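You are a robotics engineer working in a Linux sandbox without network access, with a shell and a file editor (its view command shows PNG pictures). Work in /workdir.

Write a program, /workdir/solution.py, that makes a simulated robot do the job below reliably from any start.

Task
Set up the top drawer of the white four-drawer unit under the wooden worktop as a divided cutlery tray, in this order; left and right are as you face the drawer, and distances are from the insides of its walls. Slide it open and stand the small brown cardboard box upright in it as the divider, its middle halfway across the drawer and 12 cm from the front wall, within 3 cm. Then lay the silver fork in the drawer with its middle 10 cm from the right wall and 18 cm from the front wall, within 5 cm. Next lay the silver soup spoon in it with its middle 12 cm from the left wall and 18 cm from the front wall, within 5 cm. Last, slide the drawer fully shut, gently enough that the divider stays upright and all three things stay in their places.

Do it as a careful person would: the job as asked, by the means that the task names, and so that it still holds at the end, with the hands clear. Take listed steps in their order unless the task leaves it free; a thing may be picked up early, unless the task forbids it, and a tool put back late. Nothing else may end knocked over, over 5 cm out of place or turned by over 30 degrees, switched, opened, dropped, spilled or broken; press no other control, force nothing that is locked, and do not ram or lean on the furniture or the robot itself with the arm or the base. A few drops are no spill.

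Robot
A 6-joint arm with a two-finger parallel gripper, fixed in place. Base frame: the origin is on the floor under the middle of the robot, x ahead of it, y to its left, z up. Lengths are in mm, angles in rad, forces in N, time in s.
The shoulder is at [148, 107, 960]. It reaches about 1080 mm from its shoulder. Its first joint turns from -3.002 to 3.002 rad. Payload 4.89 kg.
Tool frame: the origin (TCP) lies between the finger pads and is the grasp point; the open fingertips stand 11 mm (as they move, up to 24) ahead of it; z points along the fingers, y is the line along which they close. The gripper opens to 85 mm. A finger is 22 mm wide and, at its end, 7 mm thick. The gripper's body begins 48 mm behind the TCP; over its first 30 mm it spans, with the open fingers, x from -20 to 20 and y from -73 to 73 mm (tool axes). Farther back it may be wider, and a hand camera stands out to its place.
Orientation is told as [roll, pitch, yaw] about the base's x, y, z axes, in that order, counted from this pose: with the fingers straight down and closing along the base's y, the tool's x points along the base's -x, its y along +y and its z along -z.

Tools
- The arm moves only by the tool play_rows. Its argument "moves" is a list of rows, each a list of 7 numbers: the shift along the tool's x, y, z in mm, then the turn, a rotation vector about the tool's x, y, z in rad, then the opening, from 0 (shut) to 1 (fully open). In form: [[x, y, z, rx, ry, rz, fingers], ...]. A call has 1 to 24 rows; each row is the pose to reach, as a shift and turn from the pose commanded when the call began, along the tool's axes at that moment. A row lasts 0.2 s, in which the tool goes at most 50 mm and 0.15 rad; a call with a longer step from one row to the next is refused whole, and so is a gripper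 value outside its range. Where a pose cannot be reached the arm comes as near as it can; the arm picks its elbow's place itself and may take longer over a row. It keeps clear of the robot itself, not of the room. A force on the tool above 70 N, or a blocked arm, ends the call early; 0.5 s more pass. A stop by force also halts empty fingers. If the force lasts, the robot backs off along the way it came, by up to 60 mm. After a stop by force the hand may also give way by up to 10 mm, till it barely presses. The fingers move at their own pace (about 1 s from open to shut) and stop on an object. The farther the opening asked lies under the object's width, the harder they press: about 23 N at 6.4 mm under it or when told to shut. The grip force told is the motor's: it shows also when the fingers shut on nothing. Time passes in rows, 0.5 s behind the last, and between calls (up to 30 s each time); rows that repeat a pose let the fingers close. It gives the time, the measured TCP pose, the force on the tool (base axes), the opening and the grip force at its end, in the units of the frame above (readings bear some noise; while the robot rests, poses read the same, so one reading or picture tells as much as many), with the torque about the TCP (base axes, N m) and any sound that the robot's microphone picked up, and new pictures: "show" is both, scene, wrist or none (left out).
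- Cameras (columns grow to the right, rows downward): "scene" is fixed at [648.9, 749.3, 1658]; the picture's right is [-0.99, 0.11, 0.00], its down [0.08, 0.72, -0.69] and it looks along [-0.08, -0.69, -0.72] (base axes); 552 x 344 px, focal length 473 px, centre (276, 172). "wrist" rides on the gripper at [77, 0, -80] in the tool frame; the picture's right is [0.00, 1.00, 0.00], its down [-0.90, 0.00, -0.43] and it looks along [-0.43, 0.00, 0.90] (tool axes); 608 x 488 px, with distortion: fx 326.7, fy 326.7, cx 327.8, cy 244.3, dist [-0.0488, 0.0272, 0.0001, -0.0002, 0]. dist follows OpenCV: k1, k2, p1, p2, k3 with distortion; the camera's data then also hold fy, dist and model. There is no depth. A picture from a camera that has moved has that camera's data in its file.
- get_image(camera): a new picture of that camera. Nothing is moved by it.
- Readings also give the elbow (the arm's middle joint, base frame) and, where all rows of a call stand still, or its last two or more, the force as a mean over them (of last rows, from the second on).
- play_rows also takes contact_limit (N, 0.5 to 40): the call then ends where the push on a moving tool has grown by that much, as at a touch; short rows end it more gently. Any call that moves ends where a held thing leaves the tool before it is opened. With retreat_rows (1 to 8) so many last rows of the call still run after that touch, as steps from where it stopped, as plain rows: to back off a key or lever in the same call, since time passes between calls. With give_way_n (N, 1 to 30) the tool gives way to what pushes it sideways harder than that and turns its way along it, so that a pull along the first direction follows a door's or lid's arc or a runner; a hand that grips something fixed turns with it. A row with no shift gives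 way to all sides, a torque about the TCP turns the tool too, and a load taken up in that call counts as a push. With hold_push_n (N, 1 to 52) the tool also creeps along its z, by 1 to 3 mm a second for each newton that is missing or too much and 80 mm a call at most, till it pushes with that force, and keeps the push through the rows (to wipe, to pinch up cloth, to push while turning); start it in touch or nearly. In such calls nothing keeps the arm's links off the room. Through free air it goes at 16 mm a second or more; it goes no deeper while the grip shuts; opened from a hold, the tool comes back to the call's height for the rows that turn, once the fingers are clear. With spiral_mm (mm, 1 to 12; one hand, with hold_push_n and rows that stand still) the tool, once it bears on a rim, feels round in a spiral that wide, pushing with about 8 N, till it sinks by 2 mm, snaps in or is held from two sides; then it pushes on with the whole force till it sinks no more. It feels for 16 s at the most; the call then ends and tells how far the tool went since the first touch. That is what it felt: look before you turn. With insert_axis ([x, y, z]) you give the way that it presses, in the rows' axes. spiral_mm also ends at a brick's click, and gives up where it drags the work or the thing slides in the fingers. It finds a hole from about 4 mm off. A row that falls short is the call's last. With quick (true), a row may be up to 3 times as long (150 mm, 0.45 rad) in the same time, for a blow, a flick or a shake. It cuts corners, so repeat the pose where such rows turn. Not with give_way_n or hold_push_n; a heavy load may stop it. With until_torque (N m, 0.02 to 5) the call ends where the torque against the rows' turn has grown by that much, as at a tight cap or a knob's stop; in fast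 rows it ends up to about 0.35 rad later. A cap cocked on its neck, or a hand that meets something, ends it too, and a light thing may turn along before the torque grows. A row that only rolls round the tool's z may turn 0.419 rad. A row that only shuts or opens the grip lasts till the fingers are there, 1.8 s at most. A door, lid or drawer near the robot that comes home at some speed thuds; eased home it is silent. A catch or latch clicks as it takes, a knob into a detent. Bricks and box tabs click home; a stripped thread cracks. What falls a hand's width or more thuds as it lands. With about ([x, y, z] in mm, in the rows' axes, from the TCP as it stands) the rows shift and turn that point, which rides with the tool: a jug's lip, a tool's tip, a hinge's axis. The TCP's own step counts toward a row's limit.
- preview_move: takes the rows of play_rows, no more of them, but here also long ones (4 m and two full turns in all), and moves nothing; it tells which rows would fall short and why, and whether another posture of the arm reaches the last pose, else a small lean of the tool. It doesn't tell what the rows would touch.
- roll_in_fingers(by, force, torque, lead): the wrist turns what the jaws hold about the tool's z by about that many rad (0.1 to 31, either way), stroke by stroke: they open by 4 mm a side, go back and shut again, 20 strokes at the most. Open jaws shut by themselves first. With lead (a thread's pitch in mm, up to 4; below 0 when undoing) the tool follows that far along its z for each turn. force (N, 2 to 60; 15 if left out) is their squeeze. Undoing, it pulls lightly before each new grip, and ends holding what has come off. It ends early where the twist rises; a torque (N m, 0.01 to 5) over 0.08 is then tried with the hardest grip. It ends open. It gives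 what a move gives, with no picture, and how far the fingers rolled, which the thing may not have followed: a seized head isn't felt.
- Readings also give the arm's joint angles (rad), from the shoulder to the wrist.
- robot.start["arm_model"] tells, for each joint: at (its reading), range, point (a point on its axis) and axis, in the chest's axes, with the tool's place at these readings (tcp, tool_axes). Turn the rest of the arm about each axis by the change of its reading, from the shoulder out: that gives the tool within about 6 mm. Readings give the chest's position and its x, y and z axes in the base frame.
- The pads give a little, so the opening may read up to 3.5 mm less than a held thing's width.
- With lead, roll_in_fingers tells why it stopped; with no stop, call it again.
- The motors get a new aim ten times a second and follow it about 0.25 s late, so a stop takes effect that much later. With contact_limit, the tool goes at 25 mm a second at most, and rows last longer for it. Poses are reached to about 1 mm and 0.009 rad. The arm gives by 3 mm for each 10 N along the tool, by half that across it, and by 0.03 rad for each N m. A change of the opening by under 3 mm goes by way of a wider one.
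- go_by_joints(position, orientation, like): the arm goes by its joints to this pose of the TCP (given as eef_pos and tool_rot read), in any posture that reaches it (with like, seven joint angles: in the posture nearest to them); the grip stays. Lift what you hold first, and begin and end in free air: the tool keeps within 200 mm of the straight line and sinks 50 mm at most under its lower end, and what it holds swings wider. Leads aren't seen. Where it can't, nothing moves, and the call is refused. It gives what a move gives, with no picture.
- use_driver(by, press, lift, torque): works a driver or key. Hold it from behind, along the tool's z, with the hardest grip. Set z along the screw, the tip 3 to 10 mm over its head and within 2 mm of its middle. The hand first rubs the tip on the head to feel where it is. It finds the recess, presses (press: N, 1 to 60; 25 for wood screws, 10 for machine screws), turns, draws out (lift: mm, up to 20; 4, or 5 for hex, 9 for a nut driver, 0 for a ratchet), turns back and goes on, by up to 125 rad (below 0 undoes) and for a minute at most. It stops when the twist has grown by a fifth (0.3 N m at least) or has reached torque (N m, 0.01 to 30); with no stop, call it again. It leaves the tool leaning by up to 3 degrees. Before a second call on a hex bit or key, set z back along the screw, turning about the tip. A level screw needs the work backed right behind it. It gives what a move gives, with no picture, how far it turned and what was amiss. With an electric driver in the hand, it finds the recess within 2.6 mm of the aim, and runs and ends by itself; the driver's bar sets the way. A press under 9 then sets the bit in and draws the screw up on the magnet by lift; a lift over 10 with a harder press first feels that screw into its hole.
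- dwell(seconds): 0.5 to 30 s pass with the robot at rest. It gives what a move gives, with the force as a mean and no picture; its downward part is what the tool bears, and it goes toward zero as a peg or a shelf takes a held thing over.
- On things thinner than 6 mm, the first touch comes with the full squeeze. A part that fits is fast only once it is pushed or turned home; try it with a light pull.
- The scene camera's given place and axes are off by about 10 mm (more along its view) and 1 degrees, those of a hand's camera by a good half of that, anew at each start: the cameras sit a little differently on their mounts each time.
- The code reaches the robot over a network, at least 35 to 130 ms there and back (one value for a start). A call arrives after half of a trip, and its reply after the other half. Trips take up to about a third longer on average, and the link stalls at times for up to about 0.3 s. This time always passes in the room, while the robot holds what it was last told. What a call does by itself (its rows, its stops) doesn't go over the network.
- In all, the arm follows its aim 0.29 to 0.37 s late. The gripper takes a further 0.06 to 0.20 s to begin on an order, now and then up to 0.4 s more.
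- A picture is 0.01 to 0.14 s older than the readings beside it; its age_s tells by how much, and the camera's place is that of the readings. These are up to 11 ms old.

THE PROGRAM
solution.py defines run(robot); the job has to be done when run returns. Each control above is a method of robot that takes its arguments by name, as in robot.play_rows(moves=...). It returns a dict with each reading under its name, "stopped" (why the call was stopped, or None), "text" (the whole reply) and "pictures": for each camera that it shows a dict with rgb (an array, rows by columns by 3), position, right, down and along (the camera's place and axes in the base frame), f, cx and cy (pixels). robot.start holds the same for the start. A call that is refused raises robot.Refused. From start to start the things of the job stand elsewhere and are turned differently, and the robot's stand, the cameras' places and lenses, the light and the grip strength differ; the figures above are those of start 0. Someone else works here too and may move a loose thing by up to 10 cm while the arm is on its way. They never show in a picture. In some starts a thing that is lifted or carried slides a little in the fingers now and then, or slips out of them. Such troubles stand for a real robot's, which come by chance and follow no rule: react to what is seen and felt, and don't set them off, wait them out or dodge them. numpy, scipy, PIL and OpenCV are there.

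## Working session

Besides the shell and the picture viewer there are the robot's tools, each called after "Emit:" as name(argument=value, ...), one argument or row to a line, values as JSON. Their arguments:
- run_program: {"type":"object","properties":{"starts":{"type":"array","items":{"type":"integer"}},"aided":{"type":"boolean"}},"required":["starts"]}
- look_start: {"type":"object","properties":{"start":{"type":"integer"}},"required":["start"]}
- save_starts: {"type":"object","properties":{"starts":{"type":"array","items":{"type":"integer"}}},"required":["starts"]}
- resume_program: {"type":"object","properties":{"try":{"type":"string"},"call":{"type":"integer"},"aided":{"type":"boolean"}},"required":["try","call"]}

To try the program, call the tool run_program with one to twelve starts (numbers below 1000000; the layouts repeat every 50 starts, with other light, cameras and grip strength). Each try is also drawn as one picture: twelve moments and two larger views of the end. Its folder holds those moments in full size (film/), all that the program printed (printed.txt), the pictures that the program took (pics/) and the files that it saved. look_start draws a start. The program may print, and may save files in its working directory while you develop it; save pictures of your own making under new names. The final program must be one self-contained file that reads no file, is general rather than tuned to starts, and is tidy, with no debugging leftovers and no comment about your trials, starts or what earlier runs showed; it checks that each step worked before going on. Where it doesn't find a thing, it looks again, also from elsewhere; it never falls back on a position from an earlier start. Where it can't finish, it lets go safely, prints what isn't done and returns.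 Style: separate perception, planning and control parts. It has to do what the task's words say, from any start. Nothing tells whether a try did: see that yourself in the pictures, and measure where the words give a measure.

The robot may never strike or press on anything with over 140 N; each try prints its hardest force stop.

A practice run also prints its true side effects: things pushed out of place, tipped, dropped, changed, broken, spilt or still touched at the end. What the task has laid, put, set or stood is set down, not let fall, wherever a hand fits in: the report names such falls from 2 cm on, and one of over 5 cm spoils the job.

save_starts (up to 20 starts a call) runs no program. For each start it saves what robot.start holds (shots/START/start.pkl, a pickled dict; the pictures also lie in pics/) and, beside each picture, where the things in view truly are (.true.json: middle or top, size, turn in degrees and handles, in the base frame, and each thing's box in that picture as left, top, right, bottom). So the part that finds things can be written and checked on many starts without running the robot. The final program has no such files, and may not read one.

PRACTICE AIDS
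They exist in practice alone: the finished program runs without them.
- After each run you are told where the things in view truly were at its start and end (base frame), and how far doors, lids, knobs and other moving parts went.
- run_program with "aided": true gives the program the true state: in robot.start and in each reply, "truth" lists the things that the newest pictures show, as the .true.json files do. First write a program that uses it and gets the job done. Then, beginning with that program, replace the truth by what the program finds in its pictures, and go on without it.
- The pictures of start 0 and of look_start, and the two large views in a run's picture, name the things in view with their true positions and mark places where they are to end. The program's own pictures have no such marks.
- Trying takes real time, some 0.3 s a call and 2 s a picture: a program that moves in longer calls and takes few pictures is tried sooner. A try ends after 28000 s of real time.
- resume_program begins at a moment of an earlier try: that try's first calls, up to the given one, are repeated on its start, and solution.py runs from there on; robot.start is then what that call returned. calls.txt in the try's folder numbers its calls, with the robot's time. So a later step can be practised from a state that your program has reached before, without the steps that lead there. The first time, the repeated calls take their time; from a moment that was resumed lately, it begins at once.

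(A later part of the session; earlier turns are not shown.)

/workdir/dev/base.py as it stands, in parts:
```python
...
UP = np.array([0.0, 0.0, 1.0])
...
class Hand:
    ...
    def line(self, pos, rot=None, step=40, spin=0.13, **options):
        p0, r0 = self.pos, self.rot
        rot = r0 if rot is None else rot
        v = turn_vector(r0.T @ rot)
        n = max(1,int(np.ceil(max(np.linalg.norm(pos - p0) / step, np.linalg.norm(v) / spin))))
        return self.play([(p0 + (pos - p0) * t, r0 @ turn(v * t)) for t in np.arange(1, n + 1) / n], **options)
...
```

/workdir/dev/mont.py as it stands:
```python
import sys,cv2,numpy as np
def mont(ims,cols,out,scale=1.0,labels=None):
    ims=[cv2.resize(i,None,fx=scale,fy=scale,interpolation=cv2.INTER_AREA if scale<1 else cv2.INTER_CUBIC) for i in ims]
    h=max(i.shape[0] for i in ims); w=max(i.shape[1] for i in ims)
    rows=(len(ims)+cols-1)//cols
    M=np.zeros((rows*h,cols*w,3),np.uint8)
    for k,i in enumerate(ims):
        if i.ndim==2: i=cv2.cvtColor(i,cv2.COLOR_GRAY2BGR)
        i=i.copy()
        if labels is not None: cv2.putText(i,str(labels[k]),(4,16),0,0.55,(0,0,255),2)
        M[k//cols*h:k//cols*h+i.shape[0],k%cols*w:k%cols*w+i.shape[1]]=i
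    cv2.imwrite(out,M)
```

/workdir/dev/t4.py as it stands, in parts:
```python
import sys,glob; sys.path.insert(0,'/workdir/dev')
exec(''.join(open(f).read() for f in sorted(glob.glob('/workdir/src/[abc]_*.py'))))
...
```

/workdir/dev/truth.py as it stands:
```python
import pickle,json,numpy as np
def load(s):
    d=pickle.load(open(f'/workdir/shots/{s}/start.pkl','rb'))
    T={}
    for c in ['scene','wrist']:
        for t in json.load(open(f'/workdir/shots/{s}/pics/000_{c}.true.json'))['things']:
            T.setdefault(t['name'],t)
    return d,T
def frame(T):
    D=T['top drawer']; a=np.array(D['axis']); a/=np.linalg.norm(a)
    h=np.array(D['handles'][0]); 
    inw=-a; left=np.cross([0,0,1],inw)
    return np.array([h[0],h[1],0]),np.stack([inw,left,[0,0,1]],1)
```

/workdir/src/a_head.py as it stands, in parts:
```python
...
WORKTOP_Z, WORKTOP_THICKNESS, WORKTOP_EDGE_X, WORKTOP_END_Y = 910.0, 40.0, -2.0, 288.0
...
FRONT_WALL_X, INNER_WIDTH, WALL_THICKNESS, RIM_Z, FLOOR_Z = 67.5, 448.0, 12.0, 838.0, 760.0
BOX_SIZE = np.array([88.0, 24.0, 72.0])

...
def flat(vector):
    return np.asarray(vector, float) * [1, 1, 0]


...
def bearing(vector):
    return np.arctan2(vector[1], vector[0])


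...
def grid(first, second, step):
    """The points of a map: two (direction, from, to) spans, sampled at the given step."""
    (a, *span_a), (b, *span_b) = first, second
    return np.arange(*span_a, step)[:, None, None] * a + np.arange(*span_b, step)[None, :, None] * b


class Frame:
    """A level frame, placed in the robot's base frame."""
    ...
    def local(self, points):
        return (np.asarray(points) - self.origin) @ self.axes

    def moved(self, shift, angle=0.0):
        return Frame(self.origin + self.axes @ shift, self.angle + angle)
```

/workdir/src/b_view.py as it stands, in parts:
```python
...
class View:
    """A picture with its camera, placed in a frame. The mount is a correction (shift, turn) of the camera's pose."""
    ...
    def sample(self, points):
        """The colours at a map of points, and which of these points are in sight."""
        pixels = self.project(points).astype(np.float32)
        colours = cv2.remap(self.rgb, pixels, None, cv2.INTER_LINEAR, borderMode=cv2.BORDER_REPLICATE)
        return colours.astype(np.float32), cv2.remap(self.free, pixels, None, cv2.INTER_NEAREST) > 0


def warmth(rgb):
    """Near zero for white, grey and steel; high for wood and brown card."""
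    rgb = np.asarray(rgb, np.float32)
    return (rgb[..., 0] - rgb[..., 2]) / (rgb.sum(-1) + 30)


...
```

```bash
cd /workdir; cat shots/12/pics/000_scene.true.json | head -150; python -c "
import pickle
d=pickle.load(open('shots/12/start.pkl','rb'))
print(d.keys()); print(d['arm_model']); print(d['text'][:1500])
print({k:v for k,v in d['pictures']['wrist'].items() if k!='rgb'})
"
```

```text
{"time_s": 0.0, "things": [{"name": "top drawer", "centre": [606.0, 946.0, 778.0], "handles": [[432.0, 773.0, 796.0]], "moves": "slides", "axis": [-0.71, -0.71, 0.0], "now": 0.0, "shut_open": [0.0, 475.0], "box": [101, 121, 199, 302]}, {"name": "stock cube box", "centre": [558.0, 798.0, 946.0], "size": [88.0, 24.0, 72.0], "yaw": -45.0, "tilt": 0, "foot_top_z": [910.0, 982.0], "box": [112, 105, 143, 152]}, {"name": "fork", "centre": [607.0, 897.0, 921.0], "size": [195.0, 25.0, 22.0], "yaw": -30.0, "tilt": 0, "foot_top_z": [910.0, 932.0], "handles": [[583.0, 910.0, 917.0]], "box": [73, 105, 99, 171]}, {"name": "soup spoon", "centre": [658.0, 642.0, 919.0], "size": [177.0, 45.0, 18.0], "yaw": -129.0, "tilt": 0, "foot_top_z": [910.0, 928.0], "handles": [[673.0, 661.0, 919.0]], "box": [145, 85, 209, 97]}]}dict_keys(['stopped', 'text', 'time', 'eef_pos', 'tool_rot', 'force', 'moment', 'grip_width', 'finger_force', 'joint angles', 'elbow', 'chest position', 'chest axes', 'pictures', 'arm_model'])
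{'at': [0.75346, -0.19478, 0.0, 1.76051, 1.56591, 1.5708, 0.75346], 'range': [[-2.96706, 2.96706], [-1.65806, 1.95477], [0.0, 0.0], [0.03491, 2.86234], [-1.15192, 4.76475], [-2.96706, 2.96706], [-3.05433, 3.05433]], 'point': [[60.0, 0.0, 0.0], [-34.4, 100.6, 0.0], [-34.4, 100.6, 0.0], [-4.8, -51.2, 417.0], [281.1, 217.1, 418.9], [194.2, 309.7, 418.9], [267.2, 378.1, 318.9]], 'axis': [[0.0, 0.0, 1.0], [-0.6842, 0.7293, 0.0], [0.0, 0.0, 0.0], [-0.6842, 0.7293, 0.0], [0.6842, -0.7293, 0.0], [-0.7293, -0.6842, 0.0], [0.0, 0.0, -1.0]], 'slides': [False, False, False, False, False, False, False], 'tcp': [267.2, 378.1, 176.8], 'tool_axes': [[-1.0, 0.0, 0.0], [0.0, 1.0, 0.0], [0.0, 0.0, -1.0]]}
time: 0.0
eef_pos: [267.1, 378.1, 1137.0]
tool_rot: [0.0, 0.0, 0.0]
force: [0.1, 0.1, -0.2]
moment: [-0.01, -0.03, 0.01]
grip_width: 85.0
finger_force: 0.0
joint angles: [0.754, -0.195, 0.0, 1.761, 1.566, 1.571, 0.754]
elbow: [-4.1, -52.0, 1376.5]
chest position: [0.0, -0.0, 960.0]
chest axes: [[1.0, 0.0, 0.0], [0.0, 1.0, 0.0], [0.0, 0.0, 1.0]]
{'position': array([ 189.9,  378.1, 1217.4]), 'right': array([-1.2e-03,  1.0e+00, -5.0e-04]), 'down': array([0.9022, 0.0012, 0.4312]), 'along': array([ 4.312e-01,  1.000e-04, -9.022e-01]), 'f': 326.7, 'cx': 327.8, 'cy': 244.3, 'fy': 326.7, 'dist': array([-0.0488,  0.0272,  0.0001, -0.0002,  0.    ]), 'model': 'radial', 'age_s': 0.088}
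```

```bash
cd /workdir; python -c "
import sys; sys.path.insert(0,'dev')
import cv2
from mont import mont
ids=[0,5,13,14,16,23,26,28,36,38,44,49]
mont([cv2.imread(f'shots/{s}/pics/000_scene.png') for s in ids],3,'view/sc.png',1.0,ids)
"
```

```text
(no output)
```

View /workdir/view/sc.png

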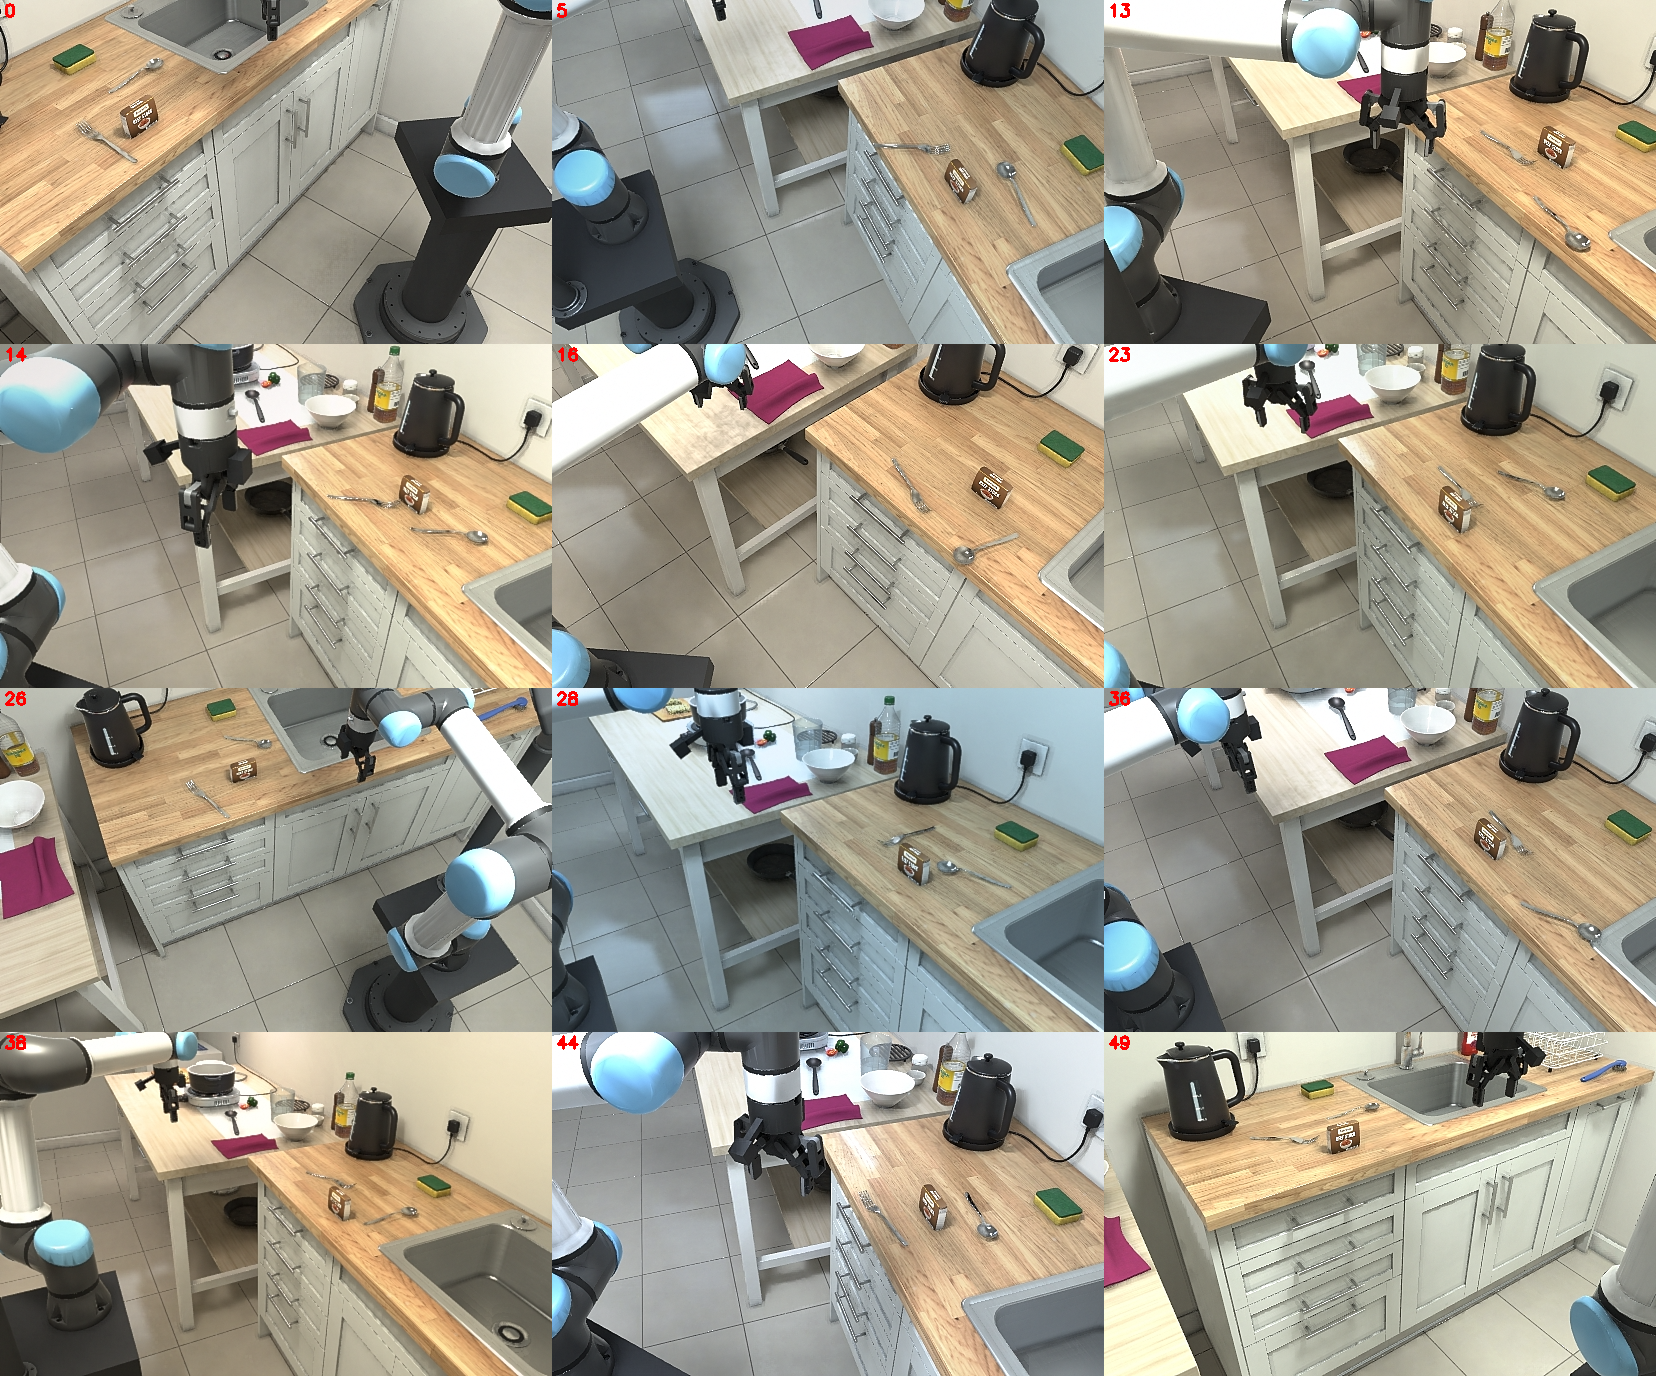

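```bash
cd /workdir; cat > dev/t5.py <<'E'
import sys,glob; sys.path.insert(0,'/workdir/dev')
exec(''.join(open(f).read() for f in sorted(glob.glob('/workdir/src/[ab]_*.py'))))
import truth
pts=grid((X,-700,900),(Y,-1500,1200),4.0)+UP*910
acc=np.zeros(pts.shape); n=np.zeros(pts.shape[:2])
for s in range(50):
    d,T=truth.load(s); o,R=truth.frame(T)
    f=Frame(o,bearing(R[:,0]))
    for cam in ('scene',):
        v=View(d['pictures'][cam],f); rgb,seen=v.sample(pts)
        acc+=rgb*seen[...,None]; n+=seen
m=(acc/np.maximum(n,1)[...,None]).astype(np.uint8)[::-1,::-1,::-1]
m=cv2.resize(m,None,fx=2,fy=2)
for x in range(-600,900,200): cv2.line(m,(0,(900-x)//2),(1400,(900-x)//2),(0,0,255),1); cv2.putText(m,str(x),(0,(900-x)//2),0,0.5,(0,0,255))
for y in range(-1400,1200,200): cv2.line(m,((1200-y)//2,0),((1200-y)//2,800),(0,0,255),1); cv2.putText(m,str(y),((1200-y)//2,12),0,0.5,(0,0,255))
cv2.imwrite('view/plan.png',m)
E
python dev/t5.py
```

```text
(no output)
```

View /workdir/view/plan.png

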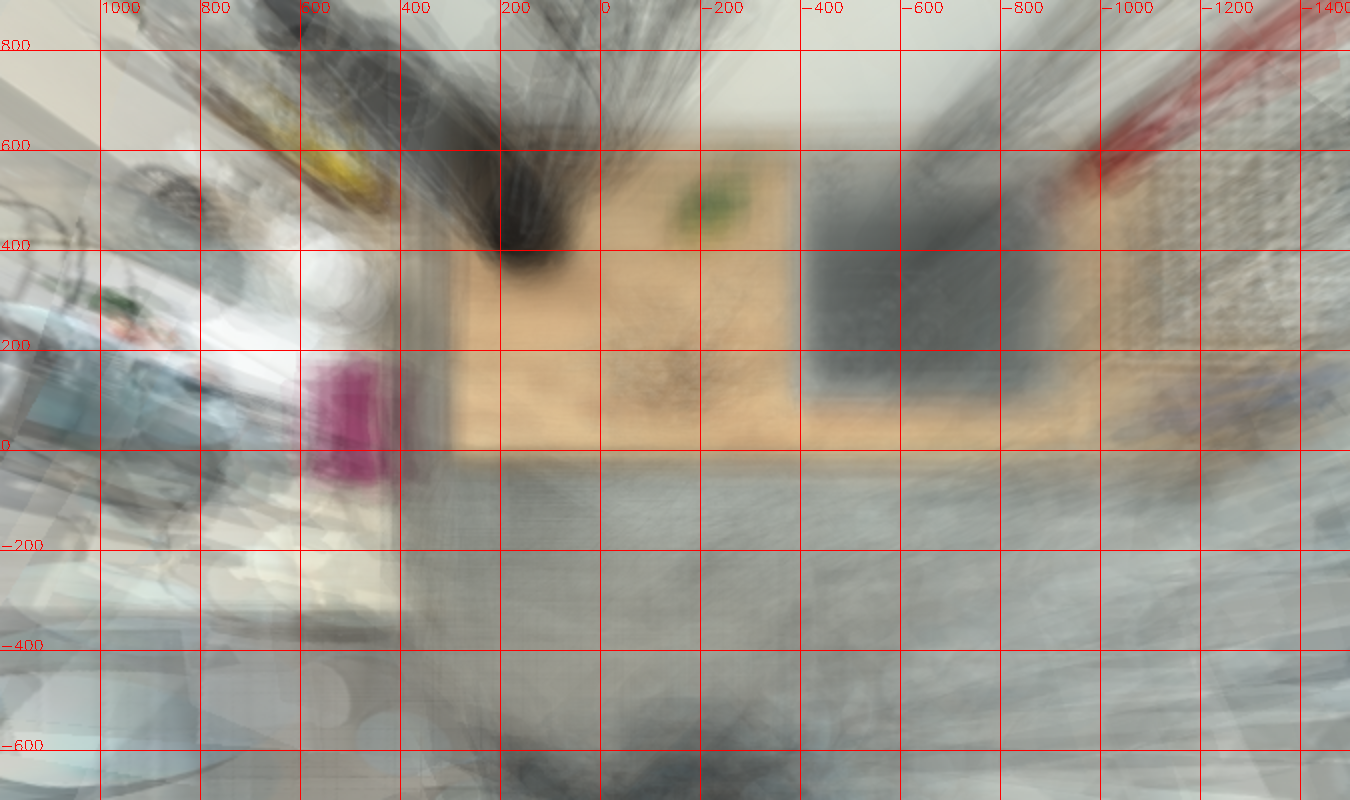

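```bash
cd /workdir; cat > src/c_furniture.py <<'E'
# ----------------------------------------------------------------------------------------------------------------
# Perception: furniture
# ----------------------------------------------------------------------------------------------------------------

def worktop_plan(step):
    """A map of points around the drawer unit at the worktop's level, and which of them are wood."""
    points = grid((X, -250, 400), (Y, -850, 500), step) + WORKTOP_Z * UP
    x, y = points[..., 0], points[..., 1]
    wood = (x > WORKTOP_EDGE_X - WORKTOP_THICKNESS / 2) & (y < WORKTOP_END_Y) & ((x < SINK_X) | (y > SINK_Y))
    return points, wood.astype(np.float32)


def find_worktop(picture):
    """A rough kitchen frame: the one in which a picture from afar best agrees with the worktop's plan, or None."""
    def warm_map(frame, points):
        rgb, seen = View(picture, frame).sample(points)
        return np.clip(warmth(rgb), *limits) * seen, seen.astype(np.float32)

    def agreement(warm, seen, wood):
        def total(first, second):
            return cv2.matchTemplate(first, second, cv2.TM_CCORR)
        everywhere = np.ones_like(wood)
        count = total(seen, everywhere) + 1
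        share, mean = total(seen, wood) / count, total(warm, everywhere) / count
        spread = (share * (1 - share) + 0.01) * (total(warm * warm, everywhere) / count - mean ** 2 + 1e-4)
        return (total(warm, wood) / count - share * mean) / np.sqrt(spread) * (count > 0.4 * wood.size)

    limits = np.percentile(warmth(picture["rgb"]), [20, 93]).astype(np.float32)
    points, wood = worktop_plan(20.0)
    room, best = grid((X, 0, 1700), (Y, -1800, 1500), 20.0) + WORKTOP_Z * UP, (0.0, None)
    for angle in np.radians(np.arange(0, 360, 2)):
        scores = agreement(*warm_map(Frame(angle=angle), room), wood)
        cell = np.unravel_index(scores.argmax(), scores.shape)
        if scores[cell] > best[0]:
            best = scores[cell], Frame(angle=angle).moved(room[cell] - points[0, 0])
    if best[0] < 0.6:
        return None
    points, wood = worktop_plan(5.0)

    def placed(change):
        return best[1].moved(flat(change), change[2] / 500)

    fit = minimize(lambda change: -agreement(*warm_map(placed(change), points), wood)[0, 0], np.zeros(3),
                   method="Nelder-Mead", options={"initial_simplex": np.r_[np.eye(3) * 15, [[0, 0, 0]]], "xatol": 1})
    print(round(best[0],2),end=' ')
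    return placed(fit.x)


E
sed -i 's/^BOX_SIZE = /SINK_X, SINK_Y = 90.0, -380.0\nBOX_SIZE = /' src/a_head.py; time python dev/t4.py
```

```text
0.91 0.9 0.89 0.82 0.9 0.77 0.86 0.86 0.92 0.86 0.92 0.89 0.89 0.73 0.74 0.88 0.77 0.93 0.91 0.89 0.9 0.86 0.93 0.74 0.92 0.77 0.84 0.79 0.77 0.92 0.88 0.89 0.93 0.83 0.86 0.83 0.77 0.93 0.74 0.9 0.87 0.89 0.92 0.88 0.76 0.86 0.89 0.84 0.93 0.83 0:(-3,23,1.9) 1:(-53,54,-0.6) 2:(-36,-5,-0.1) 3:(0,1,0.4) 4:(-39,-5,0.5) 5:(11,-6,-0.1) 6:(-41,-37,-0.3) 7:(3,-23,1.3) 8:(24,-18,0.6) 9:(-17,6,1.6) 10:(4,4,-0.7) 11:(-3,-12,1.3) 12:(25,-40,1.2) 13:(13,5,0.3) 14:(-9,1,1.0) 15:(-45,-24,-0.5) 16:(-39,-9,0.1) 17:(3,42,0.5) 18:(13,-8,1.3) 19:(-13,30,0.5) 20:(-16,-2,0.3) 21:(-1,-42,1.4) 22:(-18,-2,-0.8) 23:(3,4,0.5) 24:(-32,29,-0.3) 25:(28,-5,-0.7) 26:(32,9,0.4) 27:(12,24,-0.7) 28:(-32,-20,1.7) 29:(7,-22,1.4) 30:(-3,-6,-0.7) 31:(-36,-18,-0.9) 32:(16,14,-0.3) 33:(-21,2,0.2) 34:(-29,-12,-0.2) 35:(17,4,0.4) 36:(-8,-29,-0.2) 37:(-24,41,-0.3) 38:(6,28,0.0) 39:(6,6,1.7) 40:(-14,8,0.8) 41:(-11,-7,1.0) 42:(-22,0,0.3) 43:(-50,18,-1.1) 44:(14,-2,-0.5) 45:(5,10,0.8) 46:(-40,-8,2.5) 47:(-28,-22,1.1) 48:(-20,30,-1.5) 49:(-47,-19,-0.7)
real	0m44.674s
user	0m44.686s
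sys	0m0.156s
```

```bash
cd /workdir; sed -i '/print(round(best\[0\],2),end/d' src/c_furniture.py; python -c "
import sys,pickle; sys.path.insert(0,'dev')
import cv2,numpy as np
from mont import mont
ims=[];lab=[]
for r in ['005_start1','006_start1','007_start1']:
    d=pickle.load(open(f'runs/{r}/shots.pkl','rb'))
    sh=d['shots'] if isinstance(d,dict) else d
    for k,s in enumerate(sh):
        if s['cam']=='wrist': ims.append(np.ascontiguousarray(s['pic']['rgb'][...,::-1])); lab.append(f'{r[:3]}:{k}')
print(len(ims))
mont(ims[:24],6,'view/w.png',0.5,lab)
"
```

```text
46
```

View /workdir/view/w.png

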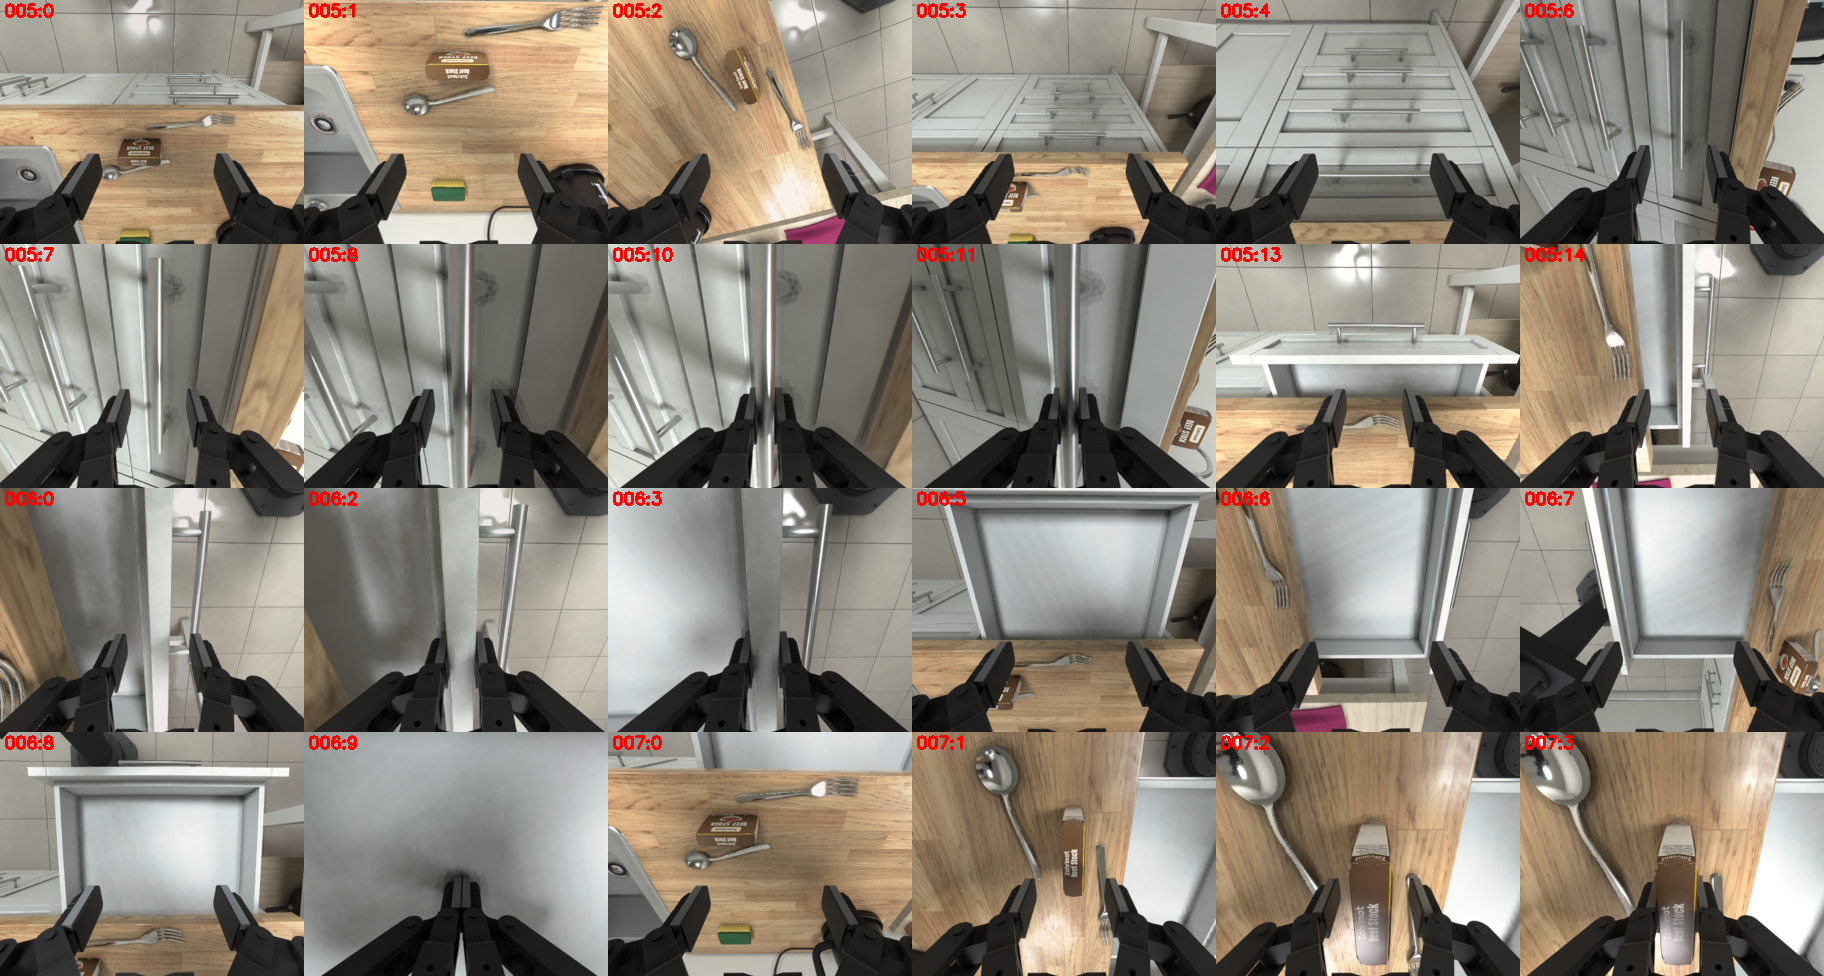

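```bash
cd /workdir; cat > dev/t6.py <<'E'
import sys,glob; sys.path.insert(0,'/workdir/dev')
exec(''.join(open(f).read() for f in sorted(glob.glob('/workdir/src/[ab]_*.py'))))
import truth
from mont import mont
pts=grid((X,-400,400),(Y,-400,400),2.0)+UP*797
ims=[];ids=[0,5,26,38,13,28]
for s in ids:
    d,T=truth.load(s)
    v=View(d['pictures']['scene'],Frame()); rgb,seen=v.sample(pts)
    m=np.ascontiguousarray((np.sqrt(rgb/255)*255*seen[...,None]).astype(np.uint8)[::-1,::-1,::-1])
    for k in range(0,400,50): cv2.line(m,(0,k),(400,k),(0,0,255),1); cv2.line(m,(k,0),(k,400),(0,0,255),1)
    ims.append(m)
mont(ims,3,'view/ped.png',1.0,ids)
out=[]
for s in range(50):
    d,T=truth.load(s); o,R=truth.frame(T); f=Frame(o,bearing(R[:,0]))
    b=f.local([60,0,0]); out.append(f"{s}:({b[0]:.0f},{b[1]:.0f},{np.degrees(-f.angle):.0f})")
print(' '.join(out))
E
python dev/t6.py
```

```text
0:(-559,-548,45) 1:(-660,-349,45) 2:(-610,-198,45) 3:(-660,-349,45) 4:(-692,-441,0) 5:(-692,159,0) 6:(-710,-298,45) 7:(-692,-41,0) 8:(-860,-249,45) 9:(-742,-291,0) 10:(-792,59,0) 11:(-702,-331,90) 12:(-810,-284,-45) 13:(-759,-48,45) 14:(-810,-233,-45) 15:(-442,-691,0) 16:(-759,51,45) 17:(-810,-199,45) 18:(-659,-448,45) 19:(-692,-241,0) 20:(-810,-248,45) 21:(-692,-141,0) 22:(-592,-541,0) 23:(-660,-248,45) 24:(-702,-331,90) 25:(-610,-198,45) 26:(-602,-531,90) 27:(-592,259,0) 28:(-692,-41,0) 29:(-552,-581,90) 30:(-842,-241,0) 31:(-542,-691,0) 32:(-759,-283,-45) 33:(-610,-598,45) 34:(-692,-241,0) 35:(-652,-581,90) 36:(-742,9,0) 37:(-509,-598,45) 38:(-642,-191,0) 39:(-610,-298,45) 40:(-610,-298,45) 41:(-709,-199,45) 42:(-759,-233,-45) 43:(-642,-491,0) 44:(-660,-248,45) 45:(-610,-198,45) 46:(-709,-284,-45) 47:(-710,1,45) 48:(-659,-148,45) 49:(-742,-241,0)
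```

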